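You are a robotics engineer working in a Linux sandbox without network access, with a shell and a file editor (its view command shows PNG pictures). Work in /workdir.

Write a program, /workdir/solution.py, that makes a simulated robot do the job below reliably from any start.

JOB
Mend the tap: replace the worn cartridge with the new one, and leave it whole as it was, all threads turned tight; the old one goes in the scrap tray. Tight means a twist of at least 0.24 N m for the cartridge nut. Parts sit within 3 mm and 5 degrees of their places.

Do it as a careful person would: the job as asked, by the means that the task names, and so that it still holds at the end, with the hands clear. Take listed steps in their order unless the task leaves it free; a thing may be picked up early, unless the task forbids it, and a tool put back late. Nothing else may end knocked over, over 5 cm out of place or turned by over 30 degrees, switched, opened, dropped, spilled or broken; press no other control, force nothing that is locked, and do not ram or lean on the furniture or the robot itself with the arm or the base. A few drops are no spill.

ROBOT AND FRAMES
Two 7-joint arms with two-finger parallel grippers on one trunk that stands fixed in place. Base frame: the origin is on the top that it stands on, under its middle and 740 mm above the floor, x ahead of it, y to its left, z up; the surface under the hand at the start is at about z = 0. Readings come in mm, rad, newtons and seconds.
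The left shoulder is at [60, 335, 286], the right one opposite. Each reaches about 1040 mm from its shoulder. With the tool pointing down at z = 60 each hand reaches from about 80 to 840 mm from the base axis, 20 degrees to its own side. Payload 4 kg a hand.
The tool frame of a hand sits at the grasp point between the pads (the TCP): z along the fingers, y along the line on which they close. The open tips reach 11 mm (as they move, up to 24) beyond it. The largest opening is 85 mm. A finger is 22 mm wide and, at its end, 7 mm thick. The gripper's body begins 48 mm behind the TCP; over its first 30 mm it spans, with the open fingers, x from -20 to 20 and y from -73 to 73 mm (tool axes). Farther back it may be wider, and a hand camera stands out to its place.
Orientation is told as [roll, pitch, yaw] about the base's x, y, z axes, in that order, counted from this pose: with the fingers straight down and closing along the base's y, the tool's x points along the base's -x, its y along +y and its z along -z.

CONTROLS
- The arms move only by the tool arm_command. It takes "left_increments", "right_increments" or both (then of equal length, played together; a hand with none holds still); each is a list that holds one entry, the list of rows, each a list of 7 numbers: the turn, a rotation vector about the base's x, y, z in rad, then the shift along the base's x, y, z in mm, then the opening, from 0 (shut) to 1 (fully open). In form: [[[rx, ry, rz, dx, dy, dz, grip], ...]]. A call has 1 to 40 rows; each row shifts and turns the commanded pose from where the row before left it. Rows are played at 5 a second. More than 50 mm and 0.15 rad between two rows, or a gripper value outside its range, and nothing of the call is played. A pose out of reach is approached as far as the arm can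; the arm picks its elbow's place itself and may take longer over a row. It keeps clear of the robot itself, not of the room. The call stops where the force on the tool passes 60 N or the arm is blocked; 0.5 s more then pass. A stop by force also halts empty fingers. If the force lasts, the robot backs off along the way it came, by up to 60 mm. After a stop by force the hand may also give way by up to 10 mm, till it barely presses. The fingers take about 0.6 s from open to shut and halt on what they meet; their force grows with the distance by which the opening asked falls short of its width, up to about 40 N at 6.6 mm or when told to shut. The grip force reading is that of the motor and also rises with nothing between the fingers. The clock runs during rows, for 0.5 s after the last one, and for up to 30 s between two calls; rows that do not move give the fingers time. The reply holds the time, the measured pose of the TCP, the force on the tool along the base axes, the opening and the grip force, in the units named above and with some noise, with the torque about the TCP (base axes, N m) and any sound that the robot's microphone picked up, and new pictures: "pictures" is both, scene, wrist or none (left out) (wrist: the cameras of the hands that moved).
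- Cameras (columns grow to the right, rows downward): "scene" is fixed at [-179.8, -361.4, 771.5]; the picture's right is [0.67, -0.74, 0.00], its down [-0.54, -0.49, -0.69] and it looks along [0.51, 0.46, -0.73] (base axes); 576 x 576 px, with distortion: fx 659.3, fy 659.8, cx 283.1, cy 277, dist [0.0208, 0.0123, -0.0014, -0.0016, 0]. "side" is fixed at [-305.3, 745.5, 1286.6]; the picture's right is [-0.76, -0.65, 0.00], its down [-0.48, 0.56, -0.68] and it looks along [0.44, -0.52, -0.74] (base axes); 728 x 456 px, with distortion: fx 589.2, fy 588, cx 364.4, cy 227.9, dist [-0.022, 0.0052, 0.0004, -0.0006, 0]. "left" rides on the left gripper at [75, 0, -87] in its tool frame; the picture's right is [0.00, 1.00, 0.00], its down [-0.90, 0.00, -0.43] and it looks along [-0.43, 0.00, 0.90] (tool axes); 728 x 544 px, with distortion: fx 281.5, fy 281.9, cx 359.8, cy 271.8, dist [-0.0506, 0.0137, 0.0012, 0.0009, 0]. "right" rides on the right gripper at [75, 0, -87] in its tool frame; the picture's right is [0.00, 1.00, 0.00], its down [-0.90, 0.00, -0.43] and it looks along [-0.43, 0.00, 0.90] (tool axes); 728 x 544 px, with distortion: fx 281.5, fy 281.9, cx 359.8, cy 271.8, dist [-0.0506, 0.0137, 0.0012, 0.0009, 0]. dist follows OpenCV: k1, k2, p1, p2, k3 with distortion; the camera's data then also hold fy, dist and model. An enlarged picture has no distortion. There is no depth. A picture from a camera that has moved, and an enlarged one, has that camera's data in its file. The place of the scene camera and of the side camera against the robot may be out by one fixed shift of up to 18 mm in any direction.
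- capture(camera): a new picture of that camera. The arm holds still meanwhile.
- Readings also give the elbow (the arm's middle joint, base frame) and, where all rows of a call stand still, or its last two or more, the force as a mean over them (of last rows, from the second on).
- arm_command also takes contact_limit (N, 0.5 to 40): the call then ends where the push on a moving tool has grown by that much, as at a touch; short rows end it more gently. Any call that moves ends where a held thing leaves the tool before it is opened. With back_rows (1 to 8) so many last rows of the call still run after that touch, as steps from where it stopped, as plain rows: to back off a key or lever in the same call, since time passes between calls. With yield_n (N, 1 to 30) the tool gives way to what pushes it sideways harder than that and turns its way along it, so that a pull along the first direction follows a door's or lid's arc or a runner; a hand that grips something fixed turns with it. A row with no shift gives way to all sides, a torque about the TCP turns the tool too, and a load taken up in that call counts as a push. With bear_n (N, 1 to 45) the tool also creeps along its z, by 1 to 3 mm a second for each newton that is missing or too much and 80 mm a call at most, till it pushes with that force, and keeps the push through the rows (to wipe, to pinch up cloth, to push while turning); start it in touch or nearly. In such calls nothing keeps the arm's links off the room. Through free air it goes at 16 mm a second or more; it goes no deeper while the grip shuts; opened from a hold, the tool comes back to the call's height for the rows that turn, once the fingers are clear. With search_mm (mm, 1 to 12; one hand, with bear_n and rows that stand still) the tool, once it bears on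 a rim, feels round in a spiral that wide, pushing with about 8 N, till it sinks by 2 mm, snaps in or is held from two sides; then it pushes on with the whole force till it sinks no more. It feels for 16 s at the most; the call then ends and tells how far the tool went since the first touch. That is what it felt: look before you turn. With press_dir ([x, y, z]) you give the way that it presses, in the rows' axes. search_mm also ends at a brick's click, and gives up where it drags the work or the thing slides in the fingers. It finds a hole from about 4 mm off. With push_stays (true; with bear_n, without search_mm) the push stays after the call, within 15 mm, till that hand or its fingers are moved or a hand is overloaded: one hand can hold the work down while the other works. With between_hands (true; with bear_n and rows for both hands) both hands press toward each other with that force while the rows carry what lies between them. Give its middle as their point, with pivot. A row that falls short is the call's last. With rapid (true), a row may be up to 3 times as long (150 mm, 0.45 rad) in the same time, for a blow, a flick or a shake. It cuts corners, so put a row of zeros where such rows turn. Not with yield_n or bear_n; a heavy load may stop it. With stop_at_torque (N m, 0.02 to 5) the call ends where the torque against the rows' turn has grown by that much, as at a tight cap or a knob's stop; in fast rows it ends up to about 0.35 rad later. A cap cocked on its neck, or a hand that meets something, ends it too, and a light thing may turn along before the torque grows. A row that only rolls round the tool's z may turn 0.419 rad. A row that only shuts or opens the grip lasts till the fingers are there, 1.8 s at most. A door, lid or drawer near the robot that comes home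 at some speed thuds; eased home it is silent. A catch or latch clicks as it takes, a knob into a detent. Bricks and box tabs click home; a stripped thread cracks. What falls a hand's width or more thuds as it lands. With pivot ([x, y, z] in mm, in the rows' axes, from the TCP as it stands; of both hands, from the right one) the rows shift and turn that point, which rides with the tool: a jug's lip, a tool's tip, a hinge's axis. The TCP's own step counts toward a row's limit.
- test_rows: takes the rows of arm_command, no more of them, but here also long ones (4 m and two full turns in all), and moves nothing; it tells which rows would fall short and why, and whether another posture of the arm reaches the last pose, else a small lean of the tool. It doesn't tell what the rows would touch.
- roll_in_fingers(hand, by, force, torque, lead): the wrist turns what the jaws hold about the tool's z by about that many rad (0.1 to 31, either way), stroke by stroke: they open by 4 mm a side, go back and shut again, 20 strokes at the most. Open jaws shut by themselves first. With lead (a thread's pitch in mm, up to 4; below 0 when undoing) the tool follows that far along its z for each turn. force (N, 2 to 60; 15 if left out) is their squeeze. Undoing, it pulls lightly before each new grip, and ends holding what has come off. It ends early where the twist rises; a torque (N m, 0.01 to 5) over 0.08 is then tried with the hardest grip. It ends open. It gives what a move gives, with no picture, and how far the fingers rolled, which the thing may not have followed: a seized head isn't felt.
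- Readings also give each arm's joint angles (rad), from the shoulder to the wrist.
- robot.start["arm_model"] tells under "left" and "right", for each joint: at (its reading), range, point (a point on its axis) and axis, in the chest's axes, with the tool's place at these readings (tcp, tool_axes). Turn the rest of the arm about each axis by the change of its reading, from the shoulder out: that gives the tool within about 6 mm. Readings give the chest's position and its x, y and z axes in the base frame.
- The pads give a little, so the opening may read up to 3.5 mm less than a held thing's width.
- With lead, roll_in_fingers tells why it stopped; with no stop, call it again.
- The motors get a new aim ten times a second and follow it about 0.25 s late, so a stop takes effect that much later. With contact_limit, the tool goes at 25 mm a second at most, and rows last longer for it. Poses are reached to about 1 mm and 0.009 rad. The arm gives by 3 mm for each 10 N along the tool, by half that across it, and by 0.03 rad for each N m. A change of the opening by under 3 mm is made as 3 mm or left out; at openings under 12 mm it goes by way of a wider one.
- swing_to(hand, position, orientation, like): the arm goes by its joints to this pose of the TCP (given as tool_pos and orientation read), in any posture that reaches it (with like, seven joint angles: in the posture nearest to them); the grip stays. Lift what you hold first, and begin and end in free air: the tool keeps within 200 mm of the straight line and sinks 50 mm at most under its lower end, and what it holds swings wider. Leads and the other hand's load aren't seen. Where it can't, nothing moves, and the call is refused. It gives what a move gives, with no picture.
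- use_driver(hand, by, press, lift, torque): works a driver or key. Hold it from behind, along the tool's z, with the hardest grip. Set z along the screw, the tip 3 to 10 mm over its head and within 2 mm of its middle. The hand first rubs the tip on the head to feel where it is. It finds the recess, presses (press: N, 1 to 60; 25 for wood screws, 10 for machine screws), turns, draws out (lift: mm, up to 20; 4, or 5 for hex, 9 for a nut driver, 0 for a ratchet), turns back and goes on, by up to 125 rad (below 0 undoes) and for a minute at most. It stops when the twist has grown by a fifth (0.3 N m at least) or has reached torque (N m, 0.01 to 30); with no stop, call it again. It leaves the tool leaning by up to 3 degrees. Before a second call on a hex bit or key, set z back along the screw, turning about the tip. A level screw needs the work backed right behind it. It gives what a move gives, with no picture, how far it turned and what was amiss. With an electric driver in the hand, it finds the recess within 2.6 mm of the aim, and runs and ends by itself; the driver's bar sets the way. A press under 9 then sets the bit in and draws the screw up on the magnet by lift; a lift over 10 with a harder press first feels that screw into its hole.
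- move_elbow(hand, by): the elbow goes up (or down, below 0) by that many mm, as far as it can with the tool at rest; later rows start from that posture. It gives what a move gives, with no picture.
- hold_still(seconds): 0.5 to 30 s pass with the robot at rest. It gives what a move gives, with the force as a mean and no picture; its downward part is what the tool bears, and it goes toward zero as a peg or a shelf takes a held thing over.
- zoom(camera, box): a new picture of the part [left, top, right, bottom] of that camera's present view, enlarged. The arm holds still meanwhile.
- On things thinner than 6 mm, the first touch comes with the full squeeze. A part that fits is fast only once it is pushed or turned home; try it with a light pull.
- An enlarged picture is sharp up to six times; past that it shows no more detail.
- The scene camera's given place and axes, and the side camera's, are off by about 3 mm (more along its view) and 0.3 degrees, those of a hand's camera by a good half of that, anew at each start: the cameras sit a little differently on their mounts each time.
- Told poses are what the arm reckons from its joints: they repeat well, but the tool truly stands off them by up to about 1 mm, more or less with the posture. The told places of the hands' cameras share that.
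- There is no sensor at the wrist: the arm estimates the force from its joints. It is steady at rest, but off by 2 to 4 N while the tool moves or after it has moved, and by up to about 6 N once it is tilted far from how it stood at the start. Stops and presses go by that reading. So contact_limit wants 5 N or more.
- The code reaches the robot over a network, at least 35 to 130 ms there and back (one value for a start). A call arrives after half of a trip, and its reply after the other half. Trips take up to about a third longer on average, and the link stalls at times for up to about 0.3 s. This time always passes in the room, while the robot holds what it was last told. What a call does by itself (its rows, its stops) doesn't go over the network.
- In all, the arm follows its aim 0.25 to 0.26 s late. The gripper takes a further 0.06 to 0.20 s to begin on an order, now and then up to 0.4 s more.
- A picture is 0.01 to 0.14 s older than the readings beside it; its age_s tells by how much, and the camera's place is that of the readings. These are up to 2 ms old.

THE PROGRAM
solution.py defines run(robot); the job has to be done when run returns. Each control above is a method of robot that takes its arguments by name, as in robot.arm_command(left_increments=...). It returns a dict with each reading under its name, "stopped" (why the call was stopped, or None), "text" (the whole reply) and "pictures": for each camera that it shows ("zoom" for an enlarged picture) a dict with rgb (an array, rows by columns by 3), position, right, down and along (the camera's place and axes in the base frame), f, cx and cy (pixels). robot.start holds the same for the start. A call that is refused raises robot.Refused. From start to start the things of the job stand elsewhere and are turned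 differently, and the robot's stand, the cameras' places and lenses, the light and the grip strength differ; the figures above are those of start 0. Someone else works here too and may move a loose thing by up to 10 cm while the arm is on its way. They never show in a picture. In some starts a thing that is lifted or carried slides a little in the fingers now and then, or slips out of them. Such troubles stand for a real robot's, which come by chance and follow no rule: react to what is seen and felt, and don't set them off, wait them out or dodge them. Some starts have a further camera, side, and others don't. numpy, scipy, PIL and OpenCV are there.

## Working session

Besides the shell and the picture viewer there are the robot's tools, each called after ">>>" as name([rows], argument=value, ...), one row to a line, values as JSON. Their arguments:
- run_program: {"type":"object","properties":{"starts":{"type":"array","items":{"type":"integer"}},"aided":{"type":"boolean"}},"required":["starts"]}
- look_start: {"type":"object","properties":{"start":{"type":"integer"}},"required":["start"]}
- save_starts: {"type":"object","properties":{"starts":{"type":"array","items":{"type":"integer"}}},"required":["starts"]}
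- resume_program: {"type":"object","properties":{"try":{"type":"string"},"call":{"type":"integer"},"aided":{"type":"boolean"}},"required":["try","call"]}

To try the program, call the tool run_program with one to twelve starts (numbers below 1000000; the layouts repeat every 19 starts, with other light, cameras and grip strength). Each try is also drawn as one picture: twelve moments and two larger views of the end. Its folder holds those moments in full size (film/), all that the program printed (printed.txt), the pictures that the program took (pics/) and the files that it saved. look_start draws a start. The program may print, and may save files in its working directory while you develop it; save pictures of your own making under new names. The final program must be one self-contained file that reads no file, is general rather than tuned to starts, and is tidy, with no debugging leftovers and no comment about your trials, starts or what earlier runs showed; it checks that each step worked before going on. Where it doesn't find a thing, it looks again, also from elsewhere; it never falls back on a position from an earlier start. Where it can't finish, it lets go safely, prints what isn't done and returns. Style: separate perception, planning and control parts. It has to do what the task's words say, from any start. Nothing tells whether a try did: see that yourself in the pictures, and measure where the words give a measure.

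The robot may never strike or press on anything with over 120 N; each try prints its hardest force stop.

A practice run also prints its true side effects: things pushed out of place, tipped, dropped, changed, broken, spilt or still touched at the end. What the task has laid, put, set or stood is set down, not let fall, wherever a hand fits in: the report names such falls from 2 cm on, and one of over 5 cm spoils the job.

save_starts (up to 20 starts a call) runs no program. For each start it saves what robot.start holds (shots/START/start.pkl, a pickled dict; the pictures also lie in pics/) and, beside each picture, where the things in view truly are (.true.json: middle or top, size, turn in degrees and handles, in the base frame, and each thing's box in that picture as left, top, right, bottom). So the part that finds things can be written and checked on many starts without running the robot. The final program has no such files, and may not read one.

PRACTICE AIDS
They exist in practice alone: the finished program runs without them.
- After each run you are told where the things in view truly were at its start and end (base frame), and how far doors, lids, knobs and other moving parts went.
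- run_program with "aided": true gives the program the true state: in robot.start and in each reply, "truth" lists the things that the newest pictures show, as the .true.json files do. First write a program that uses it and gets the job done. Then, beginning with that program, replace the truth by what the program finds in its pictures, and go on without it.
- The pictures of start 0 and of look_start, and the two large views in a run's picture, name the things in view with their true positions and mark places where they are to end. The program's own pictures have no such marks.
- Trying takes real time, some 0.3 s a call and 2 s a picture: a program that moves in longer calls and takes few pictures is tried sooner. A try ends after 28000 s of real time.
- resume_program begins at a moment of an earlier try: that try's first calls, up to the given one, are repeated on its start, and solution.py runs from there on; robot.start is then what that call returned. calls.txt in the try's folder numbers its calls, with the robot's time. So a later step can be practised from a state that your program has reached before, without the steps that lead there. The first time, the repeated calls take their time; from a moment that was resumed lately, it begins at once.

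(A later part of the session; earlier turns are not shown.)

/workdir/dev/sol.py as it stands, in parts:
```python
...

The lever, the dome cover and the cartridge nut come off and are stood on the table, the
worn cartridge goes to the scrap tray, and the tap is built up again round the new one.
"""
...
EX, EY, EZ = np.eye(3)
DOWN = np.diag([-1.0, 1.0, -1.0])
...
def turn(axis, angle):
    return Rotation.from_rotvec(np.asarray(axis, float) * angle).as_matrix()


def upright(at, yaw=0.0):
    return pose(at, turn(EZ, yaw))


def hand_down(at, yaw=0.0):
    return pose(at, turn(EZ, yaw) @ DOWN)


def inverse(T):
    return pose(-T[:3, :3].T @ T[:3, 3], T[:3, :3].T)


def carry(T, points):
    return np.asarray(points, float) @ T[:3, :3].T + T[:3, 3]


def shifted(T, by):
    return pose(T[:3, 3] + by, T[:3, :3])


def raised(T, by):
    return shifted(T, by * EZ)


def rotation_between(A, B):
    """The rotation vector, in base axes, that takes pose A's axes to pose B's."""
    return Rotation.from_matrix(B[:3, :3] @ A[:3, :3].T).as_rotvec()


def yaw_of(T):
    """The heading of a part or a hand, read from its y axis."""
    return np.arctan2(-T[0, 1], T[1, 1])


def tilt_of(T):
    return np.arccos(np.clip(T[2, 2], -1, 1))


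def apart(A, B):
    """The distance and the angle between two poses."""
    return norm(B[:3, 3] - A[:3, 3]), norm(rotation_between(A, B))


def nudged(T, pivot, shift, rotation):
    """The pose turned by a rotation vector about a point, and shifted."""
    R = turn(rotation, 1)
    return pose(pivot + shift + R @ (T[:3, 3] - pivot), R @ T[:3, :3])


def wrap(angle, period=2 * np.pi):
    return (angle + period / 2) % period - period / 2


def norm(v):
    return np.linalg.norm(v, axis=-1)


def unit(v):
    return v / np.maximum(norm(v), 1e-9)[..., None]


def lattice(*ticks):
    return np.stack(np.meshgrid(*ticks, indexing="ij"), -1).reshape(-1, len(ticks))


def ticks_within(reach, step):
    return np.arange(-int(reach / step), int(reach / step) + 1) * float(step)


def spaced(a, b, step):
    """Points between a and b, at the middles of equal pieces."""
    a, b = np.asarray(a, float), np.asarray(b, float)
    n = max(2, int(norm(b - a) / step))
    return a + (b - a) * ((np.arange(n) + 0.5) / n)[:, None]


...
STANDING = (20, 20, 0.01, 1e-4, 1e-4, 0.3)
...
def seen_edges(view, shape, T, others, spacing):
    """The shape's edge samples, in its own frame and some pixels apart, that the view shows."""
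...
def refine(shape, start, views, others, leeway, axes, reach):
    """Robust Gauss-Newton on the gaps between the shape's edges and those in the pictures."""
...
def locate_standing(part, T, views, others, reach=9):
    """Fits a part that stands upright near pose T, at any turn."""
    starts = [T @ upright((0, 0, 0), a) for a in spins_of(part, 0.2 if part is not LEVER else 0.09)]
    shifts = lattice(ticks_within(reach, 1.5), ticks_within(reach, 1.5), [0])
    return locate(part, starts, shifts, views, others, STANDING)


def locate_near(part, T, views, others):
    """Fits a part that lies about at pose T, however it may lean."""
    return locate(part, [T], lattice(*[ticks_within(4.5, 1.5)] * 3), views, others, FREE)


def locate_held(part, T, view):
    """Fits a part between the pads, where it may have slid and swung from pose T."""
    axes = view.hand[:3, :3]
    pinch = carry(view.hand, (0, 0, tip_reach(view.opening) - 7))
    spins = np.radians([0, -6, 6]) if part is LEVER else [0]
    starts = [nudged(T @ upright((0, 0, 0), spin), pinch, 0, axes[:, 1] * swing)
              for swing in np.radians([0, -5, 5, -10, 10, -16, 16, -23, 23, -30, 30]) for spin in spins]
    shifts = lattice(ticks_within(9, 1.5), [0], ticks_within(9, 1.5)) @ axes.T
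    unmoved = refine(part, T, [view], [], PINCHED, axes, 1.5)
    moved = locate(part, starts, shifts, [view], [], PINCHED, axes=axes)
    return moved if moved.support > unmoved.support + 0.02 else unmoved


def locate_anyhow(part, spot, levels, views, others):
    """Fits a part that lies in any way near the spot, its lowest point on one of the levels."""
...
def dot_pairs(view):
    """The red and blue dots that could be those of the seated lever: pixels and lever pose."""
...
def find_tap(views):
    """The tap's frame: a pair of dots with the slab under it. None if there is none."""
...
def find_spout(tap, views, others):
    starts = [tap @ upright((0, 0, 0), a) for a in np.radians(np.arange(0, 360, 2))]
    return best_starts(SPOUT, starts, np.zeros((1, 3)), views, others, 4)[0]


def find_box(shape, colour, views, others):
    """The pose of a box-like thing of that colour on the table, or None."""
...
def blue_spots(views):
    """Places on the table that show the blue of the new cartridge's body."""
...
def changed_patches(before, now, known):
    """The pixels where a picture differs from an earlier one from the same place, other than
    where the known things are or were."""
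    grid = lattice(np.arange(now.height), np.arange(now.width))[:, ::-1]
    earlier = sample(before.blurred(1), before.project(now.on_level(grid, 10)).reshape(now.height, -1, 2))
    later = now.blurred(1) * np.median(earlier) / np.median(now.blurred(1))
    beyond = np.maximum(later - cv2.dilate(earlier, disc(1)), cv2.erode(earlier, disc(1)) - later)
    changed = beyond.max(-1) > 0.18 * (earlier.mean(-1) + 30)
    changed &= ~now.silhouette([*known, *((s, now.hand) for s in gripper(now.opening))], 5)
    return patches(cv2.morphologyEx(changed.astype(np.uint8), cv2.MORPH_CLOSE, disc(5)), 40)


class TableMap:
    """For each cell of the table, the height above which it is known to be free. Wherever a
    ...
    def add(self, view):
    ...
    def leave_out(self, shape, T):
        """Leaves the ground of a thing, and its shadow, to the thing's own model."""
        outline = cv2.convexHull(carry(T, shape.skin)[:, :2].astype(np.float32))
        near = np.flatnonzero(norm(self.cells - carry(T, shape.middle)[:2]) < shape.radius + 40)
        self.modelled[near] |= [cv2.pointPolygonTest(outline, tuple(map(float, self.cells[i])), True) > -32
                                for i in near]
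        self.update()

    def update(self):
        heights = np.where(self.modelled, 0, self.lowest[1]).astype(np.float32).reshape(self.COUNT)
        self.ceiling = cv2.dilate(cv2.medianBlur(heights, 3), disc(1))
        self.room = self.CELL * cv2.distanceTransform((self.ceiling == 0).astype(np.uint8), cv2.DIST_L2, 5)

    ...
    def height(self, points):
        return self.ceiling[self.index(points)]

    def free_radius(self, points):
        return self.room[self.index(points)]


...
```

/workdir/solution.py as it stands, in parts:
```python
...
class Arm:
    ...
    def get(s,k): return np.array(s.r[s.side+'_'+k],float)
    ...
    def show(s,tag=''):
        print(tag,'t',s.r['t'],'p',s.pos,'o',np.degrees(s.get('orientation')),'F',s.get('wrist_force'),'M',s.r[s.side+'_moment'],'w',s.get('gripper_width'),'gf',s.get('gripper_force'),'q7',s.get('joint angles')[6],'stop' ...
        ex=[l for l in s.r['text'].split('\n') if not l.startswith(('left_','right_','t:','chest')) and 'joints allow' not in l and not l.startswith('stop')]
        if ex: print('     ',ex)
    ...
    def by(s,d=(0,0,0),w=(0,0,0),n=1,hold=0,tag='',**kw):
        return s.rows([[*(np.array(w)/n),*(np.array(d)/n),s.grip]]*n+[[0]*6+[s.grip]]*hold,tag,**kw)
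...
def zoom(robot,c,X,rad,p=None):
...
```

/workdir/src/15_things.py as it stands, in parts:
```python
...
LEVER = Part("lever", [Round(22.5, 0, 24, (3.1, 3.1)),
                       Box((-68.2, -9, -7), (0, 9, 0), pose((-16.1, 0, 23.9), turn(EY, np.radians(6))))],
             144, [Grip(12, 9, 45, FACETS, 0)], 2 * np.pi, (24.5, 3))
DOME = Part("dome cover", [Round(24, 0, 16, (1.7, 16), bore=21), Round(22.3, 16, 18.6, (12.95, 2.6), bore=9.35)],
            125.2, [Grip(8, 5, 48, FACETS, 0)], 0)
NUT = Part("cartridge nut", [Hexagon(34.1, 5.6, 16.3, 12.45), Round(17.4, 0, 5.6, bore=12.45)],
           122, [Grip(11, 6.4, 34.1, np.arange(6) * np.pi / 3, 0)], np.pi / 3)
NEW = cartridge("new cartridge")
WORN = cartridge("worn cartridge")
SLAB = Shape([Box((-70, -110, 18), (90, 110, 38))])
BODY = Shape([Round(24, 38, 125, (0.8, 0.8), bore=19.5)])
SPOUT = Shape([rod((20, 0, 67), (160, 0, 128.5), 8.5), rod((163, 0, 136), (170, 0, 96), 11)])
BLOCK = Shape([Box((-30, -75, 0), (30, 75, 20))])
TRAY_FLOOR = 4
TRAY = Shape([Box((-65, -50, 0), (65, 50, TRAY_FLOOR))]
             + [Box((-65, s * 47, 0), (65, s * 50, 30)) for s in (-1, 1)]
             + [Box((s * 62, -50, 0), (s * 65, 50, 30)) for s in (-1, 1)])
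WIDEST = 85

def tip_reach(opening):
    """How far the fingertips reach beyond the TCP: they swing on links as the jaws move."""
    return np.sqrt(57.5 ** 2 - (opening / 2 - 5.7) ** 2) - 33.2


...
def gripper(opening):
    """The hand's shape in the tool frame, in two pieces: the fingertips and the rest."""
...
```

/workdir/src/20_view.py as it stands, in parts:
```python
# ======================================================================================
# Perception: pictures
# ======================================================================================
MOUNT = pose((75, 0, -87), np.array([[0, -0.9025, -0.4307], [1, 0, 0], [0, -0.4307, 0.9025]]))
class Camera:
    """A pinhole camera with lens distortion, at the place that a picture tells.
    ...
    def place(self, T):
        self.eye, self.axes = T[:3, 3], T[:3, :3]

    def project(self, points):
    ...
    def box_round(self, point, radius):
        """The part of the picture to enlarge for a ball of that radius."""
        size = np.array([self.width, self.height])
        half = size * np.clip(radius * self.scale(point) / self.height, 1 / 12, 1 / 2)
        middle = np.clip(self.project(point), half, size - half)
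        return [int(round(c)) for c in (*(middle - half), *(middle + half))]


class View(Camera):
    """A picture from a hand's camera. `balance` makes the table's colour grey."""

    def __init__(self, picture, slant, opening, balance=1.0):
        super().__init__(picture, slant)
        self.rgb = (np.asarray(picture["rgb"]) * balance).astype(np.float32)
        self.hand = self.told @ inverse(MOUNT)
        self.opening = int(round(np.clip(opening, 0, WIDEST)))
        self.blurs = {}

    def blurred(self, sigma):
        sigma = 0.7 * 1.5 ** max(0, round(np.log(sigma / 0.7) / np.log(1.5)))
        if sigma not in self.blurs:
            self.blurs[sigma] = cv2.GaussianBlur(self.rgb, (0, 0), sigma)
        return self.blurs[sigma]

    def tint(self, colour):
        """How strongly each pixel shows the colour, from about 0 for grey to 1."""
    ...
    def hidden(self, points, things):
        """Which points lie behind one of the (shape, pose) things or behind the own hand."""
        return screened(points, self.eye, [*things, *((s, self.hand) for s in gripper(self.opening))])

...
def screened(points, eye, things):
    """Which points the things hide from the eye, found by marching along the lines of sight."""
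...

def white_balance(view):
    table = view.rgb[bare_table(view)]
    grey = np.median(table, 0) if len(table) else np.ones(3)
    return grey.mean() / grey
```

```bash
cd /workdir && python3 - <<'E'
s=open('src/20_view.py').read()
s=s.replace('''    """A picture from a hand's camera. `balance` makes the table's colour grey."""

    def __init__(self, picture, slant, opening, balance=1.0):
        super().__init__(picture, slant)
        self.rgb = (np.asarray(picture["rgb"]) * balance).astype(np.float32)
        self.hand = self.told @ inverse(MOUNT)
        self.opening = int(round(np.clip(opening, 0, WIDEST)))
        self.blurs = {}
''','''    """A picture. `balance` makes the table's colour grey; `opening` is given for a hand's camera."""

    def __init__(self, picture, slant, balance=1.0, opening=None):
        super().__init__(picture, slant)
        self.rgb = (np.asarray(picture["rgb"]) * balance).astype(np.float32)
        self.hand, self.opening = self.told @ inverse(MOUNT), opening
        self.fingers = [] if opening is None else [(s, self.hand) for s in gripper(round(opening))]
        self.blurs = {}
''')
s=s.replace("[*things, *((s, self.hand) for s in gripper(self.opening))]","[*things, *self.fingers]")
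s=s.replace('''def white_balance(view):
    table''','''def white_balance(picture):
    view = View(picture, pose())
    table''')
open('src/20_view.py','w').write(s)
s=open('src/30_find.py').read()
s=s.replace("[*known, *((s, now.hand) for s in gripper(now.opening))]","[*known, *now.fingers]")
open('src/30_find.py','w').write(s)
s=open('src/25_fit.py').read()
s=s.replace("    spins = np.radians([0, -6, 6]) if part is LEVER else [0]\n","    spins = np.radians({LEVER: [0, -6, 6], NUT: [0, -15, 15, 30]}.get(part, [0]))\n")
open('src/25_fit.py','w').write(s)
E
cat > src/40_plan.py <<'E'
# ======================================================================================
# Planning: what the arm reaches, what is in the way, and how to take hold of a part
# ======================================================================================

STAND_OFF = 60
JAW_GAP = 16

# A grasp is the hand's pose in the part's frame; a load is a part with its pose in the hand.
Grasp = namedtuple("Grasp", "pose width pitch cost")
Load = namedtuple("Load", "part pose")


def line(a, b, step=15.0):
    """Poses on the straight way from a to b, without a."""
    distance, angle = apart(a, b)
    count = max(1, int(np.ceil(max(distance / step, angle / 0.12))))
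    shift, rotation = b[:3, 3] - a[:3, 3], rotation_between(a, b)
    return [nudged(a, a[:3, 3], shift * k / count, rotation * k / count) for k in range(1, count + 1)]


def backed(T, by):
    return T @ pose((0, 0, -by))


def lean_of(T):
    """The rotation vector that tips a hand from straight down to how it stands."""
    axis = np.cross(-EZ, T[:3, 2])
    return unit(axis) * np.arctan2(norm(axis), -T[2, 2])


class Reach:
    """A rough model of one arm, with its elbow up."""

    def __init__(self, start, side):
        model = start["arm_model"][side]
        joints = np.array(model["point"])
        self.shoulder = joints[1] + start["chest position"]
        self.upper, self.fore, self.hand = norm(np.diff([*joints[1::2], model["tcp"]], axis=0))

    def posture(self, T):
        """The arm's stretch, the azimuth of its plane, and the wrist's bend and roll."""
        span = T[:3, 3] - self.hand * T[:3, 2] - self.shoulder
        stretch, azimuth = norm(span), np.arctan2(span[1], span[0])
        cosine = (self.fore ** 2 + stretch ** 2 - self.upper ** 2) / (2 * self.fore * stretch)
        rise = np.arcsin(span[2] / stretch) - np.arccos(np.clip(cosine, -1, 1))
        forearm = np.array([np.cos(rise) * np.cos(azimuth), np.cos(rise) * np.sin(azimuth), np.sin(rise)])
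        hinge = np.cross(forearm, T[:3, 2])
        bend = np.arctan2(norm(hinge), forearm @ T[:3, 2])
        if hinge[1] * np.cos(azimuth) < hinge[0] * np.sin(azimuth):
            bend = -bend
        return stretch, azimuth, bend, np.arctan2(-hinge @ T[:3, 0], -hinge @ T[:3, 1])

    def strain(self, T):
        """How awkward the pose is for the arm; endless where it is out of reach."""
        stretch, _, bend, roll = self.posture(T)
        if not (268 < stretch < self.upper + self.fore - 15 and 0.25 < bend < 1.98 and abs(roll) < 2.65):
            return np.inf
        return 0.3 * (roll / 2.65) ** 4 + (max(0, 330 - stretch, stretch - 640) / 100) ** 2

    def polar(self, T):
        """The pose as radius, azimuth and height about the shoulder, unwrapped yaw and lean."""
        x, y = T[:2, 3] - self.shoulder[:2]
        lean = lean_of(T)
        yaw = yaw_of(pose(axes=turn(-lean, 1) @ T[:3, :3]))
        _, azimuth, _, roll = self.posture(T)
        about = azimuth + np.pi + roll
        return np.r_[np.hypot(x, y), np.arctan2(y, x), T[2, 3], about + wrap(yaw - about), lean]

    def from_polar(self, c):
        at = np.r_[self.shoulder[:2] + c[0] * np.array([np.cos(c[1]), np.sin(c[1])]), c[2]]
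        return pose(at, turn(c[4:], 1) @ turn(EZ, c[3]) @ DOWN)

    def over(self, at, roll):
        """The hand pointing down at a place, with the wrist at that roll."""
        x, y = at[:2] - self.shoulder[:2]
        return hand_down(at, np.arctan2(y, x) + np.pi + roll)

    def arc(self, a, b):
        """Poses from a to b round the shoulder, turning the way that the wrist can."""
        ca, cb = self.polar(a), self.polar(b)
        gaps = np.abs(cb - ca)
        length = norm(gaps[:3] * (1, max(ca[0], cb[0]), 1))
        count = max(1, int(np.ceil(max(length / 30, (gaps[3] + norm(gaps[4:])) / 0.13))))
        return [self.from_polar(c) for c in np.linspace(ca, cb, count + 1)[1:]]


class World:
    """Where the things are believed to be."""

    def __init__(self):
        self.places = {}
        self.table = TableMap()

    def others(self, *but):
        return [(shape, T) for shape, T in self.places.items() if shape not in but]

    def distance(self, points, but=(), cap=40.0):
        """How far each point is from the nearest thing, up to cap."""
        gaps = np.full(len(points), cap)
        for shape, T in self.others(*but):
            near = np.flatnonzero(norm(points - carry(T, shape.middle)) < shape.radius + cap)
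            gaps[near] = np.minimum(gaps[near], shape.distance(carry(inverse(T), points[near])))
        return gaps

    def clearance(self, shape, T, but=()):
        points = carry(T, shape.skin)
        return min(self.distance(points, but).min(), (points[:, 2] - self.table.height(points)).min())

    def levels_near(self, spot):
        """The heights on which a part near the spot could have come to rest."""
        levels = {0.0}
        for shape, top in ((SLAB, 38.0), (BLOCK, 20.0), (TRAY, TRAY_FLOOR)):
            if shape in self.places:
                if shape.distance(carry(inverse(self.places[shape]), np.r_[spot[:2], top])) < 25:
                    levels.add(top)
        return sorted(levels)


@functools.lru_cache(maxsize=None)
def grasps_of(part):
    grasps = []
    for grip in part.grips:
        for spin, pitch in itertools.product(grip.spins, np.radians(np.arange(-165, 181, 15))):
            axes = turn(EZ, spin) @ turn(EY, pitch) @ DOWN
            at = grip.height * EZ - axes[:, 2] * (tip_reach(grip.width) - grip.bite)
            grasps.append(Grasp(pose(at, axes), grip.width, abs(pitch), grip.cost))
    return grasps


class Planner:
    def __init__(self, world, reach):
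        self.world, self.reach = world, reach

    def room(self, T, opening, load=None, but=()):
        """The least gap between the hand, with its load, and the things round it."""
        shapes = [(shape, T) for shape in gripper(round(opening))]
        if load:
            shapes.append((load.part, T @ load.pose))
        return min(self.world.clearance(shape, S, but) for shape, S in shapes)

    def route(self, start, goal, opening, load=None):
        """The lowest free way up, over and down from start to goal, or None."""
        margins = [min(15, self.room(T, opening, load) - 2) for T in (start, goal)]
        for z in np.arange(max(start[2, 3], goal[2, 3]), 480, 20):
            a, b = (raised(T, z - T[2, 3]) for T in (start, goal))
            legs = line(start, a, 30), line(b, goal, 30), self.reach.arc(a, b)
            if all(self.room(T, opening, load) >= margin
                   for leg, margin in zip(legs, [*margins, min(margins)]) for T in leg):
                return legs[0] + legs[2] + legs[1]
        return None

    def way_out(self, hand, opening, load):
        """The hand's pose once it has drawn its load clear: straight up or else back along the tool."""
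        lifted = [raised(hand, STAND_OFF), backed(hand, 1.5 * STAND_OFF)]
        near = self.world.clearance(load.part, hand @ load.pose, [load.part])
        for out in lifted:
            if np.isfinite(self.reach.strain(out)) and all(
                    self.room(T, opening, None, [load.part]) > 2
                    and self.world.clearance(load.part, T @ load.pose, [load.part]) > min(near, 0) - 4
                    for T in line(hand, out, 20)):
                return out
        return None

    def tightness(self, part, T, grasp):
        """How cramped it is to take or leave the part at pose T; endless where it can't be done."""
        hand, wide = T @ grasp.pose, grasp.width + JAW_GAP
        least = np.inf
        for opening in (wide, grasp.width):
            tips, rest = (self.world.clearance(shape, hand, [part]) for shape in gripper(round(opening)))
            if tips < 1.5 or rest < 4:
                return np.inf
            least = min(least, rest, 2 * self.world.clearance(gripper(round(opening))[0], raised(hand, 6), [part]))
        hover = backed(hand, STAND_OFF)
        least = min(least, *(self.room(S, wide, None, [part]) + 2 for S in line(hand, hover, 20)))
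        if (least < 5 or np.isinf(self.reach.strain(hover))
                or self.way_out(hand, grasp.width, Load(part, inverse(grasp.pose))) is None):
            return np.inf
        return 2 * max(0, 1 - least / 16) ** 2

    def awkwardness(self, hand):
        lean = np.arccos(np.clip(-hand[2, 2], -1, 1))
        return np.inf if lean > 1.0 else 1.5 * lean + self.reach.strain(hand)

    def placings(self, part, grasp, targets):
        """The (cost, target) pairs that the arm reaches with this grasp, the cheapest first."""
        costs = ((cost + self.awkwardness(T @ grasp.pose), T) for T, cost in targets)
        return sorted((c for c in costs if np.isfinite(c[0])), key=lambda c: c[0])

    def placing(self, part, grasp, targets, bound=np.inf):
        """The best (cost, target) for a part in this grasp, or None if none beats the bound."""
        best = None
        for cost, T in self.placings(part, grasp, targets)[:25]:
            if cost >= bound:
                break
            cost += self.tightness(part, T, grasp)
            if cost < bound:
                best, bound = (cost, T), cost
        return best

    def grasp(self, part, targets, pitch=np.pi):
        """The best grasp of the part where it is that also takes it to one of the targets."""
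        T = self.world.places[part]
        ranked = [(g.cost + self.awkwardness(T @ g.pose), g) for g in grasps_of(part) if g.pitch <= pitch]
        best, bound = None, np.inf
        for cost, grasp in sorted(ranked, key=lambda r: r[0]):
            if cost >= bound - 0.05:
                break
            options = self.placings(part, grasp, targets)
            if not options or cost + options[0][0] >= bound - 0.05 or not fits_the_jaws(part, grasp):
                continue
            cost += self.tightness(part, T, grasp)
            placing = cost < bound and self.placing(part, grasp, targets, bound - cost)
            if placing:
                best, bound = grasp, cost + placing[0]
        return best

    def parking(self, part, tap):
        """(pose, cost) of the part standing on roomy spots of the table near the tap."""
        spots = tap[:3, 3] + lattice(ticks_within(400, 20), ticks_within(400, 20), [0])
        room = np.minimum(self.world.table.free_radius(spots), self.world.distance(spots + 19 * EZ, [part], 120.0))
        radius = norm(spots[:, :2] - self.reach.shoulder[:2])
        costs = (norm(spots - tap[:3, 3]) / 300 + 3 * np.maximum(1 - room / 100, 0) ** 2
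                 + np.maximum(0, np.maximum(340 - radius, radius - 580)) / 80)
        chosen = []
        for i in np.argsort(costs):
            if len(chosen) < 6 and room[i] > 45 and all(norm(spots[i] - spots[k]) > 50 for k in chosen):
                chosen.append(i)
        targets = [(upright(spots[i], yaw), costs[i]) for i in chosen for yaw in np.arange(12) * np.pi / 6]
        rooms = [self.world.clearance(part, raised(T, 18), [part]) for T, _ in targets]
        return [(T, cost) for (T, cost), gap in zip(targets, rooms) if gap > 17 and self.roomy(part, T)]

    def roomy(self, part, T):
        points = carry(T, part.skin)
        return self.world.table.free_radius(points).min() > 20 and self.world.distance(points, [part]).min() > 25

    def scrapping(self):
        """(pose, cost) of the worn cartridge standing in the tray."""
        tray = self.world.places[TRAY]
        return [(tray @ upright((x, y, TRAY_FLOOR), yaw), np.hypot(x, y) / 60)
                for x in (0, -28, 28) for y in (0, -14, 14) for yaw in np.arange(8) * np.pi / 4]

    def viewpoints(self, point, height, count):
        """Free hand poses from which the camera sees the point from different sides."""
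        options = []
        for roll in np.arange(-2.4, 2.5, 0.4):
            spots = (point + (dx, dy, height + dz) for dz in (0, 50, 110)
                     for dx, dy in ((0, 0), (60, 0), (-60, 0), (0, 60), (0, -60), (110, 0), (-110, 0)))
            for T in (self.reach.over(at, roll) for at in spots):
                eye = carry(T, MOUNT[:3, 3])
                ahead = carry(inverse(T), point)
                if (ahead[0] > -0.3 * ahead[2] and np.isfinite(self.reach.strain(T)) and self.room(T, WIDEST) > 20
                        and not screened(point[None], eye, [(s, S) for s, S in self.world.others()
                                                            if s in (SPOUT, BODY, SLAB)]).any()):
                    options.append((T, unit(eye - point)))
                    break
        chosen = options[len(options) // 2:][:1]
        while 0 < len(chosen) < min(count, len(options)):
            chosen.append(max(options, key=lambda o: min(norm(o[1] - c[1]) for c in chosen)))
        return sorted((T for T, _ in chosen), key=lambda T: self.reach.posture(T)[3])

    def lookout(self, visited):
        """A free pose high over the table, as far as can be from the visited ones."""
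        poses = [self.reach.from_polar([radius, azimuth, 380, azimuth + np.pi + roll, 0, 0, 0])
                 for radius in (300, 420, 540) for azimuth in np.arange(-1.8, 1.9, 0.3) for roll in (-2, 0, 2)]
        poses.sort(key=lambda T: -min(norm(carry(T, (-60, 0, 0)) - carry(S, (-60, 0, 0))) for S in visited))
        return next((T for T in poses if self.room(T, WIDEST) > 20), None)

    def resting(self, start, busy):
        """Where an idle hand, drawn in at start, swings to be out of the way of the busy points."""
        radius, azimuth, z, yaw = self.reach.polar(start)[:4]

        def distance(T):
            arm = spaced(self.reach.shoulder, T[:3, 3], 40)
            return min(norm(arm[:, None, :2] - busy[:, :2]).min(1)[-3:].min(), 400)

        best = start
        for way in (1, -1):
            for swing in way * np.arange(0.15, 2.0, 0.15):
                T = self.reach.from_polar([radius, azimuth + swing, z, yaw + swing, 0, 0, 0])
                if abs(azimuth + swing) > 2 or self.room(T, WIDEST) < 30:
                    break
                if distance(T) > distance(best) + 5:
                    best = T
        return best


def fits_the_jaws(part, grasp):
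    """Whether the pads are all of the hand that touches the part."""
    points = carry(inverse(grasp.pose), part.skin)
    tips, rest = gripper(round(grasp.width + 4))
    return tips.distance(points).min() > 0.8 and rest.distance(points).min() > 3


def choose_side(start, places):
    """The arm for which the places lie best."""
    def worst(side):
        radii = [norm(p[:2] - Reach(start, side).shoulder[:2]) for p in places]
        return max(max(0.6 * (320 - r), r - 580) for r in radii)

    return min(("right", "left"), key=worst)


E
cat > src/50_control.py <<'E'
# ======================================================================================
# Control: one arm with its hand and its camera
# ======================================================================================

class Mishap(Exception):
    """A step went wrong in a way that a new try may mend."""


class Stuck(Exception):
    """The job can't go on."""


class Arm:
    def __init__(self, robot, side):
        self.robot, self.side = robot, side
        self.reading = robot.start
        self.reach = Reach(robot.start, side)
        self.grip = 1.0
        self.load = None
        picture = robot.start["pictures"][side]
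        self.slant, self.balance = pose(), white_balance(picture)
        self.lens = Camera(picture, self.slant)
        self.bias = pose()
        self.first_view = self.view(picture)

    def read(self, name):
        return np.asarray(self.reading[f"{self.side}_{name}"], float)

    @property
    def opening(self):
        return float(np.clip(self.read("gripper_width"), 0, WIDEST))

    @property
    def told(self):
        return pose(self.read("tool_pos"), Rotation.from_euler("xyz", self.read("orientation")).as_matrix() @ DOWN)

    @property
    def pose(self):
        """The tool's pose, in the same reckoning as the camera's latest picture."""
        return self.told @ self.bias

    def view(self, picture):
        view = View(picture, self.slant, self.balance, self.opening)
        self.bias = inverse(self.told) @ view.hand
        return view

    def look(self):
        return self.view(self.robot.capture(camera=self.side)["pictures"][self.side])

    def look_at(self, point, radius):
        self.lens.place(self.pose @ MOUNT @ self.slant)
        reply = self.robot.zoom(camera=self.side, box=self.lens.box_round(point, radius))
        return self.view(reply["pictures"]["zoom"])

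    def call(self, control, **arguments):
        """Runs a control and gives the reason why it stopped, if it did."""
        try:
            self.reading = getattr(self.robot, control)(**arguments)
        except self.robot.Refused as refusal:
            raise Mishap(f"{control} was refused: {refusal}") from refusal
        return self.reading["stopped"]

    def play(self, steps, **options):
        """Plays rows of turn and shift with the present grip."""
        rows = [[*map(float, step), self.grip] for step in steps]
        for first in range(0, len(rows), 40):
            stop = self.call("arm_command", **{f"{self.side}_increments": [rows[first:first + 40]]}, **options)
            if self.load and self.opening < 4:
                raise Mishap(f"the {self.load.part.name} has slipped out of the fingers")
            if stop:
                return stop
        return None

    def feel(self, path, **options):
        """Follows the poses, and tells whether something stopped the hand on the way."""
        poses = [self.pose, *path]
        return self.play([np.r_[rotation_between(a, b), b[:3, 3] - a[:3, 3]] for a, b in zip(poses, poses[1:])],
                         **options)

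    def follow(self, path, **options):
        stop = self.feel(path, **options)
        distance, angle = apart(self.pose, path[-1])
        if stop or distance > 6 or angle > 0.06:
            raise Mishap(stop or f"the hand ended {distance:.0f} mm and {angle:.2f} rad from its aim")

    def go(self, goal, step=20.0, **options):
        self.follow(line(self.pose, goal, step), **options)

    def settle(self, goal):
        """Takes up what is left between the hand and a goal close by."""
        for _ in range(2):
            distance, angle = apart(self.pose, goal)
            if distance > 0.35 or angle > 0.007:
                self.go(goal, 4)

    def jaws(self, opening):
        self.grip = float(np.clip(opening / WIDEST, 0, 1))
        self.play([np.zeros(6)])

    def let_go(self, opening):
        self.load = None
        self.jaws(opening)

    def press(self, force):
        """Pushes straight down with that force, and tells whether a snap was heard."""
        self.play([np.zeros(6)] * 8, bear_n=force, press_dir=[0, 0, -1])
        return "snap" in self.reading["text"]

    def screw(self, turns, **options):
        """Rolls what the jaws hold along a right-hand thread; gives the reason why it stopped."""
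        return self.call("roll_in_fingers", hand=self.side, by=2 * np.pi * turns, force=30,
                         lead=float(np.sign(turns)) * THREAD_PITCH, **options) or ""


E
sed -i 's/^WIDEST = 85$/THREAD_PITCH = 1.0\nWIDEST = 85/' src/15_things.py
cat > src/60_task.py <<'E'
# ======================================================================================
# The job
# ======================================================================================

TRIES = 7
SURE = 0.4            # the support from which a fit is believed
NUT_TORQUE = 0.45     # N m, well over what counts as tight
SNAP_FORCE = 28       # N, to push the dome cover and the lever home
ENTRY = {NEW: 38, NUT: 17.3, DOME: 14, LEVER: 11.3}   # mm over its seat where a part first meets the tap
STANDS_PROUD = {NEW: 1.5, NUT: 5.5, DOME: 4, LEVER: 6}  # mm over its seat where it may come to rest unpushed


class Mender:
    def __init__(self, robot):
        self.robot = robot
        self.world = World()
        self.arms = {side: Arm(robot, side) for side in ("left", "right")}
        self.work_with("right")
        self.tap = None
        self.panorama = []
        self.spots = {}
        self.lost = {}

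    def work_with(self, side):
        self.arm = self.arms[side]
        self.planner = Planner(self.world, self.arm.reach)

    def steps(self):
        return [("find the tap, the tray and the new cartridge", self.survey),
                ("take off the lever", lambda: self.put_aside(LEVER)),
                ("take off the dome cover", lambda: self.put_aside(DOME)),
                ("unscrew the nut", lambda: self.put_aside(NUT)),
                ("put the worn cartridge in the scrap tray", self.scrap),
                ("put in the new cartridge", lambda: self.put_on(NEW)),
                ("screw the nut tight", self.fasten),
                ("push on the dome cover", lambda: self.put_on(DOME)),
                ("push on the lever", lambda: self.put_on(LEVER))]

    # ---- Getting about ----------------------------------------------------------------

    def travel(self, goal):
        path = self.planner.route(self.arm.pose, goal, self.arm.opening, self.arm.load)
        if path is None:
            raise Mishap("there is no free way for the hand")
        self.arm.follow(path)

    def withdraw(self):
        self.arm.go(backed(self.arm.pose, STAND_OFF))

    def persist(self, step, part=None):
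        """Runs the step till it ends without a mishap."""
        for _ in range(TRIES):
            try:
                if step() is not False:
                    return
            except Mishap as mishap:
                print(f"Trying again: {mishap}.")
                self.recover(part)
        raise Stuck(f"it did not work in {TRIES} tries")

    def recover(self, part):
        """Leaves the hand empty and in free air; a part that was in it is to be looked for."""
        arm = self.arm
        if arm.load and arm.opening > 4:
            try:
                arm.feel(line(arm.pose, raised(arm.pose, STAND_OFF), 10))
                self.set_down(lambda: self.planner.parking(arm.load.part, self.tap))
                return
            except Mishap as mishap:
                print(f"Letting go where it is: {mishap}.")
                self.lower_load()
        if arm.load:
            self.lost[arm.load.part] = carry(arm.pose @ arm.load.pose, arm.load.part.pivot)
        arm.let_go(max(arm.opening + 8, 30))
        arm.feel(line(arm.pose, backed(arm.pose, np.clip(260 - arm.pose[2, 3], 1, STAND_OFF))))

    def lower_load(self):
        """Lowers what the hand holds till it rests on something."""
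        load, self.arm.load = self.arm.load, None
        if load and self.arm.opening > 4:
            hand = self.arm.pose
            drop = carry(hand @ load.pose, load.part.skin)[:, 2].min()
            self.arm.feel(line(hand, raised(hand, -drop), 3), contact_limit=7)
        self.arm.load = load

    # ---- Survey -----------------------------------------------------------------------

    def survey(self):
        views = [arm.first_view for arm in self.arms.values()]
        for view in views:
            self.world.table.add(view)
        self.tap = find_tap(views)
        if self.tap is None:
            self.tap = self.explore(views, find_tap, "tap")
        self.place_tap(views)
        picture = self.robot.start["pictures"]["scene"]
        tray = find_box(TRAY, "red", [*views, View(picture, pose(), white_balance(picture))], [])
        places = [self.tap[:3, 3], *blue_spots(views)[:1], *([] if tray is None else [tray[:3, 3]])]
        self.work_with(choose_side(self.robot.start, places))
        self.persist(lambda: self.rest_other_arm(places))
        self.persist(self.circle_the_tap)
        self.place_tap(self.panorama)
        views = list(self.panorama)
        block = find_box(BLOCK, "wood", views, self.world.others())
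        tray = self.explore(views, lambda views: find_box(TRAY, "red", views, self.world.others()), "scrap tray")
        for shape, T in ((BLOCK, block), (TRAY, tray)):
            if T is not None:
                self.world.places[shape] = T
        for shape, T in self.world.others():
            self.world.table.leave_out(shape, T)
        self.lost[NEW] = None
        self.persist(lambda: self.search(NEW))
        self.world.table.leave_out(NEW, self.world.places[NEW])

    def place_tap(self, views):
        self.world.places.update({SLAB: self.tap, BODY: self.tap})
        self.world.places.update({part: self.seat(part) for part in (WORN, NUT, DOME, LEVER)})
        self.world.places[SPOUT] = find_spout(self.tap, views, self.world.others(SPOUT))
        self.world.table.leave_out(SLAB, self.tap)

    def seat(self, part):
        return raised(self.tap, part.seat)

    def explore(self, views, find, name):
        """Adds views from new places over the table till `find` gives something."""
        for _ in range(10):
            found = find(views)
            if found is not None:
                return found
            goal = self.planner.lookout([view.hand for view in views])
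            if goal is None:
                break
            try:
                self.travel(goal)
            except Mishap as mishap:
                print(f"Looking from where the hand is: {mishap}.")
            views.append(self.arm.look())
            self.world.table.add(views[-1])
        raise Stuck(f"the {name} is nowhere to be seen")

    def rest_other_arm(self, places):
        """Draws the idle arm in toward its shoulder and swings it away from the work."""
        idle = next(arm for arm in self.arms.values() if arm is not self.arm)
        radius, azimuth, _, yaw = idle.reach.polar(idle.pose)[:4]
        idle.go(raised(idle.pose, 440 - idle.pose[2, 3]), 30)
        idle.follow(idle.reach.arc(idle.pose, idle.reach.from_polar([min(radius, 280), azimuth, 440, yaw, 0, 0, 0])))
        self.world.table.add(idle.look())
        busy = np.vstack([spaced(p, self.arm.reach.shoulder, 50) for p in places] + places)
        idle.follow(idle.reach.arc(idle.pose, Planner(self.world, idle.reach).resting(idle.pose, busy)))

    def circle_the_tap(self):
        """Turns the hand over the tap, high for the lie of the table and low for the lever's
        dots, which tell how the camera sits on the hand and just where the tap's axis is."""
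        arm, sightings, panorama = self.arm, [], []
        dots = carry(self.seat(LEVER), LEVER.dots.mean(0))
        arm.go(raised(arm.pose, max(1, 350 - arm.pose[2, 3])), 30)
        first = np.sign(arm.reach.posture(arm.pose)[3])
        tour = [(330, roll) for roll in (2.4, 1.2, 0, -1.2, -2.4)] + [(225, roll) for roll in (-2.3, -0.8, 0.8, 2.3)]
        for z, roll in tour:
            goal = arm.reach.over(np.r_[dots[:2], z], first * roll)
            while np.isinf(arm.reach.strain(goal)) and goal[2, 3] > 230:
                goal = raised(goal, -10)
            if not panorama:
                arm.follow(arm.reach.arc(arm.pose, raised(goal, 20)))
            arm.follow(arm.reach.arc(arm.pose, goal))
            if z > 300:
                panorama.append(arm.look())
                self.world.table.add(panorama[-1])
            view = arm.look_at(dots, 25)
            sightings += [(view, pixels) for pixels, T in dot_pairs(view) if apart(T, self.seat(LEVER))[0] < 15][:1]
        if len(sightings) < 6:
            raise Mishap("the lever's dots don't show")
        arm.slant, axis, misfit = calibrate(sightings)
        if misfit > 0.6:
            raise Mishap("the views of the lever's dots disagree")
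        for view in panorama:
            view.place(view.told @ arm.slant)
        slab = refine(SLAB, self.tap, panorama, self.world.others(SLAB), STANDING, np.eye(3), 5)
        self.tap, self.panorama = upright(np.r_[axis, 0], yaw_of(slab.pose)), panorama

    # ---- Finding a part ---------------------------------------------------------------

    def look_at(self, part, T):
        return self.arm.look_at(carry(T, part.middle), part.radius + 10)

    def sight(self, part):
        """Fits the part where it is believed to be, from where the hand is; else it is lost."""
        T, others = self.world.places[part], self.world.others(part)
        views = [self.look_at(part, T)]
        if tilt_of(T) < 0.02:
            fit = locate_standing(part, T, views, others)
        else:
            fit = locate_near(part, T, views, others)
        if fit.support < SURE:
            self.lost[part] = carry(self.world.places.pop(part), part.pivot)
            raise Mishap(f"the {part.name} is not where it was")
        self.world.places[part] = nearest_alike(part, fit.pose, T)
        return self.world.places[part]

    def search(self, part):
        """Looks for a lost part: where it was last, then over the table from the places of the survey."""
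        last = self.lost[part]
        self.arm.jaws(WIDEST)
        if last is not None and norm(last[:2] - self.tap[:2, 3]) < 30:
            top = max(part.seat, 85)
            if self.examine(part, raised(self.tap, top + part.pivot[2])[:3, 3], top + np.arange(0, 40, 3.0)):
                return
        for spot in self.likely_spots(part, last):
            levels = self.world.levels_near(spot)
            if self.examine(part, np.r_[spot[:2], levels[-1] + 15], levels):
                return
        raise Mishap(f"the {part.name} was not found")

    def likely_spots(self, part, last):
        if last is None:
            yield from blue_spots(self.panorama)[:2]
        views = []
        for before in self.panorama[::2] + self.panorama[1::2]:
            self.travel(before.hand)
            views.append((before, self.arm.look()))
            if len(views) in (3, len(self.panorama)):
                if part is NEW:
                    yield from blue_spots([now for _, now in views])[:2]
                else:
                    yield from changed_spots(views, self.world, self.as_surveyed)[:3]

    def examine(self, part, spot, levels):
        """Looks at a spot from several sides; tells whether the part lies there, and notes how."""
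        views = []
        for goal in self.planner.viewpoints(spot, 130, 3):
            self.travel(goal)
            views.append(self.arm.look_at(spot, part.radius + 28))
        if len(views) < 2:
            return False
        others = self.world.others(part)
        fit = locate_anyhow(part, spot, levels, views, others)
        if fit.support < SURE:
            return False
        T = fit.pose
        level = min(levels, key=lambda z: abs(z - T[2, 3]))
        if tilt_of(T) < 0.04 and abs(level - T[2, 3]) < 1.5:
            T = upright(np.r_[T[:2, 3], level], yaw_of(T))
        self.world.places[part] = T
        del self.lost[part]
        return True

    def check_load(self):
        """Sees how the part sits in the fingers now."""
        arm, part = self.arm, self.arm.load.part
        T = arm.pose @ arm.load.pose
        view = self.look_at(part, T)
        fit = locate_held(part, view.hand @ arm.load.pose, view)
        if fit.support < SURE:
            raise Mishap(f"it does not show how the {part.name} sits in the fingers")
        arm.load = Load(part, inverse(view.hand) @ fit.pose)

    # ---- Handling a part --------------------------------------------------------------

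    def take_hold(self, part, grasp):
        """Goes to the part and shuts the fingers on it."""
        arm = self.arm
        believed = self.world.places[part]
        self.travel(backed(believed @ grasp.pose, STAND_OFF))
        arm.jaws(grasp.width + JAW_GAP)
        T = self.sight(part)
        distance, angle = apart(T, believed)
        if distance > 5 or angle > 0.15 or np.isinf(self.planner.tightness(part, T, grasp)):
            return False
        hand = T @ grasp.pose
        arm.go(backed(hand, 30))
        arm.go(hand, 4, contact_limit=9)
        arm.settle(hand)
        arm.jaws(0)
        if not -3 < arm.opening - grasp.width < 2.5:
            self.lost[part] = carry(self.world.places.pop(part), part.pivot)
            raise Mishap(f"the fingers did not close on the {part.name} as they should")
        held = inverse(arm.pose) @ T
        return Load(part, shifted(held, -EY * carry(held, part.pivot)[1]))

    def pick(self, part, grasp):
        """Takes the part and lifts it clear; tells False if it had moved and needs a new plan."""
        arm = self.arm
        load = self.take_hold(part, grasp)
        if not load:
            return False
        T = self.world.places.pop(part)
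        if part is NUT and apart(T, self.seat(NUT))[0] < 2.5:
            self.world.places[NUT] = T
            self.unscrew()
            del self.world.places[NUT]
        arm.load = load
        hand = arm.pose
        out = self.planner.way_out(hand, arm.opening, load)
        path = line(hand, raised(hand, STAND_OFF) if out is None else out, 3)
        arm.follow(path[:5] + path[-1:4:-3][::-1])
        self.check_load()
        return True

    def unscrew(self):
        for _ in range(3):
            if "come off" in self.arm.screw(-4.9):
                return
        raise Mishap("the nut does not come off its thread")

    def held_grasp(self):
        return Grasp(inverse(self.arm.load.pose), self.arm.opening, 0, 0)

    def bring_over(self, targets, height):
        """Carries the load to so many mm over the best of the targets, and gives that target."""
        arm, part = self.arm, self.arm.load.part
        for _ in range(4):
            placing = self.planner.placing(part, self.held_grasp(), targets)
            if placing is None:
                raise Mishap(f"the {part.name} can't be put down as it is held")
            over = raised(placing[1], height)
            if apart(arm.pose @ arm.load.pose, over)[0] > 20:
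                self.travel(raised(placing[1], STAND_OFF) @ inverse(arm.load.pose))
            arm.go(over @ inverse(arm.load.pose), 8)
            self.check_load()
            distance, angle = apart(arm.pose @ arm.load.pose, over)
            if distance < 3 and angle < 0.15:
                arm.settle(over @ inverse(arm.load.pose))
                return placing[1]
            targets = [(T, cost + apart(T, placing[1])[0] / 20) for T, cost in targets]
        raise Mishap(f"the {part.name} keeps sliding in the fingers")

    def lower_to(self, target, beyond=2.0):
        """Lowers the load gently till it rests; gives how far over the target that is."""
        arm = self.arm
        arm.feel(line(arm.pose, raised(target, -beyond) @ inverse(arm.load.pose), 2), contact_limit=6)
        return (arm.pose @ arm.load.pose)[2, 3] - target[2, 3]

    def release(self, T):
        part = self.arm.load.part
        self.world.places[part] = T
        self.arm.let_go(self.arm.opening + JAW_GAP)
        self.withdraw()

    def set_down(self, targets):
        target = self.bring_over(targets(), 12)
        if self.lower_to(target) > 3:
            raise Mishap(f"the {self.arm.load.part.name} met something over the table")
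        part = self.arm.load.part
        self.release(target)
        self.sight(part)

    def fetch(self, part, targets, pitch=np.pi):
        """Picks the part up so that it can go to one of the targets. Where one grasp can't do
        that, it stands the part on the table instead, and tells False."""
        if part in self.lost:
            self.search(part)
        grasp = self.planner.grasp(part, targets(), pitch)
        if grasp:
            return self.pick(part, grasp)
        parking = functools.partial(self.planner.parking, part, self.tap)
        grasp = self.planner.grasp(part, parking())
        if grasp is None:
            raise Stuck(f"there is no way to take hold of the {part.name}")
        if self.pick(part, grasp):
            self.set_down(parking)
        return False

    # ---- The steps --------------------------------------------------------------------

    def on_the_tap(self, part):
        T = self.world.places[part]
        return norm(T[:2, 3] - self.tap[:2, 3]) < 45 and T[2, 3] > 70

    def put_aside(self, part):
        parking = functools.partial(self.planner.parking, part, self.tap)

        def step():
            if part in self.lost:
                self.search(part)
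            if self.on_the_tap(part):
                if not self.fetch(part, parking, 0.01):
                    return False
                self.set_down(parking)

        self.persist(step)

    def scrap(self):
        def step():
            if not self.fetch(WORN, self.planner.scrapping):
                return False
            self.set_down(self.planner.scrapping)

        self.persist(step)

    def seats(self, part):
        turns = np.arange(0, 2 * np.pi, np.pi / 6) if part in (NUT, DOME) else [0]
        return [(self.seat(part) @ upright((0, 0, 0), a), 0) for a in turns]

    def put_on(self, part):
        def step():
            if not self.fetch(part, lambda: self.seats(part), 0.3):
                return False
            target = self.bring_over(self.seats(part), ENTRY[part] + 8)
            proud = self.lower_to(target)
            if proud > STANDS_PROUD[part]:
                raise Mishap(f"the {part.name} stopped {proud:.1f} mm short of its seat")
            if part in (DOME, LEVER) and not self.arm.press(SNAP_FORCE):
                print("no snap")
            self.release(raised(target, proud if part is NUT else 0))
            self.sight(part)

        self.persist(step)

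    def fasten(self):
        self.put_on(NUT)

        def step():
            grasp = self.planner.grasp(NUT, [(self.world.places[NUT], 0)], 0.01)
            if not self.take_hold(NUT, grasp):
                return False
            for _ in range(4):
                if "torque" in self.arm.screw(2, torque=NUT_TORQUE):
                    break
            self.arm.let_go(grasp.width + JAW_GAP)
            self.withdraw()
            self.world.places[NUT] = self.seat(NUT)
            self.sight(NUT)

        self.persist(step)

    def stand_clear(self):
        self.lower_load()
        if self.arm.load:
            self.arm.let_go(self.arm.opening + JAW_GAP)
        self.arm.feel(line(self.arm.pose, raised(self.arm.pose, max(1, 300 - self.arm.pose[2, 3]))))


def nearest_alike(part, T, like):
    """Of the poses in which the part is the same as at T, the one nearest to `like`."""
    if part.dots is not None:
        return T
    spin = yaw_of(inverse(T) @ like)
    return T @ upright((0, 0, 0), spin - wrap(spin, part.period) if part.period else spin)


def run(robot):
    mender = Mender(robot)
    steps = mender.steps()
    for done, (name, step) in enumerate(steps):
        try:
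            step()
        except (Stuck, Mishap) as trouble:
            print(f"Could not {name}: {trouble}.")
            print("Not done: " + "; ".join(name for name, _ in steps[done:]) + ".")
            break
    else:
        print("The tap is mended.")
    mender.stand_clear()
E
cat > dev/tail.py <<'E'

# ---------------------------------------------------------------- development only
import sys as _sys, time as _time, pickle as _pickle, traceback as _tb
np.set_printoptions(precision=2, suppress=True, linewidth=220)
_G = globals(); _n = [0]; _ctx = {}
def _name(s): return next((k for k in ('LEVER','DOME','NUT','NEW','WORN','SLAB','BLOCK','TRAY','SPOUT','BODY') if _G[k] is s), '?')
def _P(T): return '(%.2f %.2f %.2f|y%.1f t%.1f)' % (*T[:3,3], np.degrees(yaw_of(T)), np.degrees(min(tilt_of(T),np.pi-tilt_of(T)) if T[2,2]<-.999 else tilt_of(T)))
def _draw(view, shape, T, others):
    im = np.ascontiguousarray(np.clip(view.rgb,0,255).astype(np.uint8))
    e = seen_edges(view, shape, T, others, 9)
    for u, v in view.project(carry(T, e[:, :3])): cv2.circle(im, (int(u*8), int(v*8)), 12, (0,255,0), -1, cv2.LINE_AA, 3)
    return im
def _wrap_loc(fn):
    f = _G[fn]
    def g(part, *a, **k):
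        t0=_time.time(); r = f(part, *a, **k); _n[0] += 1
        views = [x for x in a if isinstance(x, View)] or [x for x in a if isinstance(x, list) and x and isinstance(x[0], View)][0]
        others = next((x for x in a if isinstance(x, list) and x and isinstance(x[0], tuple)), [])
        extra = ''
        if fn == 'locate_held':
            h0, h1 = inverse(views[0].hand) @ a[0], inverse(views[0].hand) @ r.pose
            extra = 'moved %s %s' % (carry(h1,part.pivot)-carry(h0,part.pivot), np.degrees(rotation_between(h0, h1)))
        print('  #%d %s %s %s s=%.2f %s [%.1fs]' % (_n[0], fn[7:], _name(part), _P(r.pose), r.support, extra, _time.time()-t0))
        cv2.imwrite('f%02d_%s_%s.jpg' % (_n[0], fn[7:], _name(part)), np.hstack([cv2.resize(_draw(v, part, r.pose, others), (546,408), interpolation=cv2.INTER_AREA) for v in views])[..., ::-1], [1, 80])
        _pickle.dump(dict(fn=fn, part=_name(part), args=[x for x in a if isinstance(x, np.ndarray) or (isinstance(x,list) and x and isinstance(x[0],(int,float)))], others=[(_name(s), T) for s, T in others], views=[v._src for v in views], result=tuple(r)), open('f%02d.pkl' % _n[0], 'wb'))
        return r
    _G[fn] = g
for _f in ('locate_standing','locate_near','locate_held','locate_anyhow'): _wrap_loc(_f)
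_vi = View.__init__
def _vinit(self, picture, slant, balance=1.0, opening=None):
    _vi(self, picture, slant, balance, opening)
    self._src = dict(picture={k: v for k, v in picture.items() if k != 'rgb'}, slant=slant, balance=balance, opening=opening, jpg=cv2.imencode('.jpg', picture['rgb'], [1, 96])[1])
View.__init__ = _vinit
_call = Arm.call
def _c(self, control, **a):
    r = _call(self, control, **a); _ctx['calls'] = _ctx.get('calls', 0) + 1
    ex = [l for l in self.reading['text'].split('\n') if l and not l.startswith(('left_','right_','t:','chest','stop')) and 'joints allow' not in l]
    opts = {k: v for k, v in a.items() if 'increments' not in k and k != 'hand'}
    if opts or r or ex or VERBOSE:
        print('    t%.0f %s %s %s w%.1f F%s M%s %s %s' % (self.reading['t'], control[:4], opts, _P(self.pose), self.opening, self.read('wrist_force'), self.read('moment'), (r or '')[:100], [e[:150] for e in ex] or ''))
    return r
Arm.call = _c
def _wrap_m(cls, fn, show):
    f = getattr(cls, fn)
    def g(self, *a, **k):
        t0=_time.time(); r = f(self, *a, **k); print(' ', fn, show(self, a, r), '[%.1fs]' % (_time.time()-t0)); return r
    setattr(cls, fn, g)
_wrap_m(Planner, 'grasp', lambda s, a, r: (_name(a[0]), r and ('w%.0f p%.0f c%.1f' % (r.width, np.degrees(r.pitch), r.cost), _P(s.world.places[a[0]] @ r.pose))))
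_wrap_m(Mender, 'lower_to', lambda s, a, r: '%.2f %s' % (r, _P(s.arm.pose @ s.arm.load.pose)))
def _map(s):
    h = s.world.table.ceiling; im = cv2.applyColorMap(np.clip(h/400*255,0,255).astype(np.uint8), cv2.COLORMAP_JET); im = cv2.resize(im, None, fx=4, fy=4, interpolation=0)
    for sh, T in s.world.others():
        for p in carry(T, sh.skin): cv2.circle(im, (int((p[1]+900)*.4), int((p[0]+300)*.4)), 0, (255,255,255))
    for a in s.arms.values():
        cv2.line(im, *[(int((p[1]+900)*.4), int((p[0]+300)*.4)) for p in (a.reach.shoulder, a.pose[:3,3])], (255,0,255), 2)
    cv2.imwrite('map.png', im[::-1, ::-1])
    return s.arm.side, _P(s.tap), {_name(k): _P(T) for k, T in s.world.others() if _name(k) in ('TRAY','BLOCK','NEW','SPOUT')}
_wrap_m(Mender, 'survey', lambda s, a, r: _map(s))
_cal = calibrate
def calibrate(s):
    r = _cal(s); print('  calibrate', len(s), r[0][:3,3], np.degrees(rotation_between(pose(), r[0])), r[1], '%.2f' % r[2]); return r
_run = run
VERBOSE = False
def run(robot):
    t0 = _time.time()
    try: _run(robot)
    except Exception: _tb.print_exc(file=_sys.stdout)
    print('real %.0fs cpu %.0fs calls %d' % (_time.time()-t0, _time.process_time(), _ctx.get('calls', 0)))
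E
cat > build.sh <<'E'
#!/bin/bash
cd /workdir; cat src/[0-9]*.py > dev/sol.py
if [ "$1" = final ]; then cp dev/sol.py solution.py; else cat dev/sol.py dev/tail.py > solution.py; fi
python3 -c "import ast;ast.parse(open('solution.py').read())"
E
./build.sh; python3 -m pyflakes dev/sol.py 2>&1 | head; wc -l dev/sol.py
```

```text
python3.13: No module named pyflakes
1738 dev/sol.py
```

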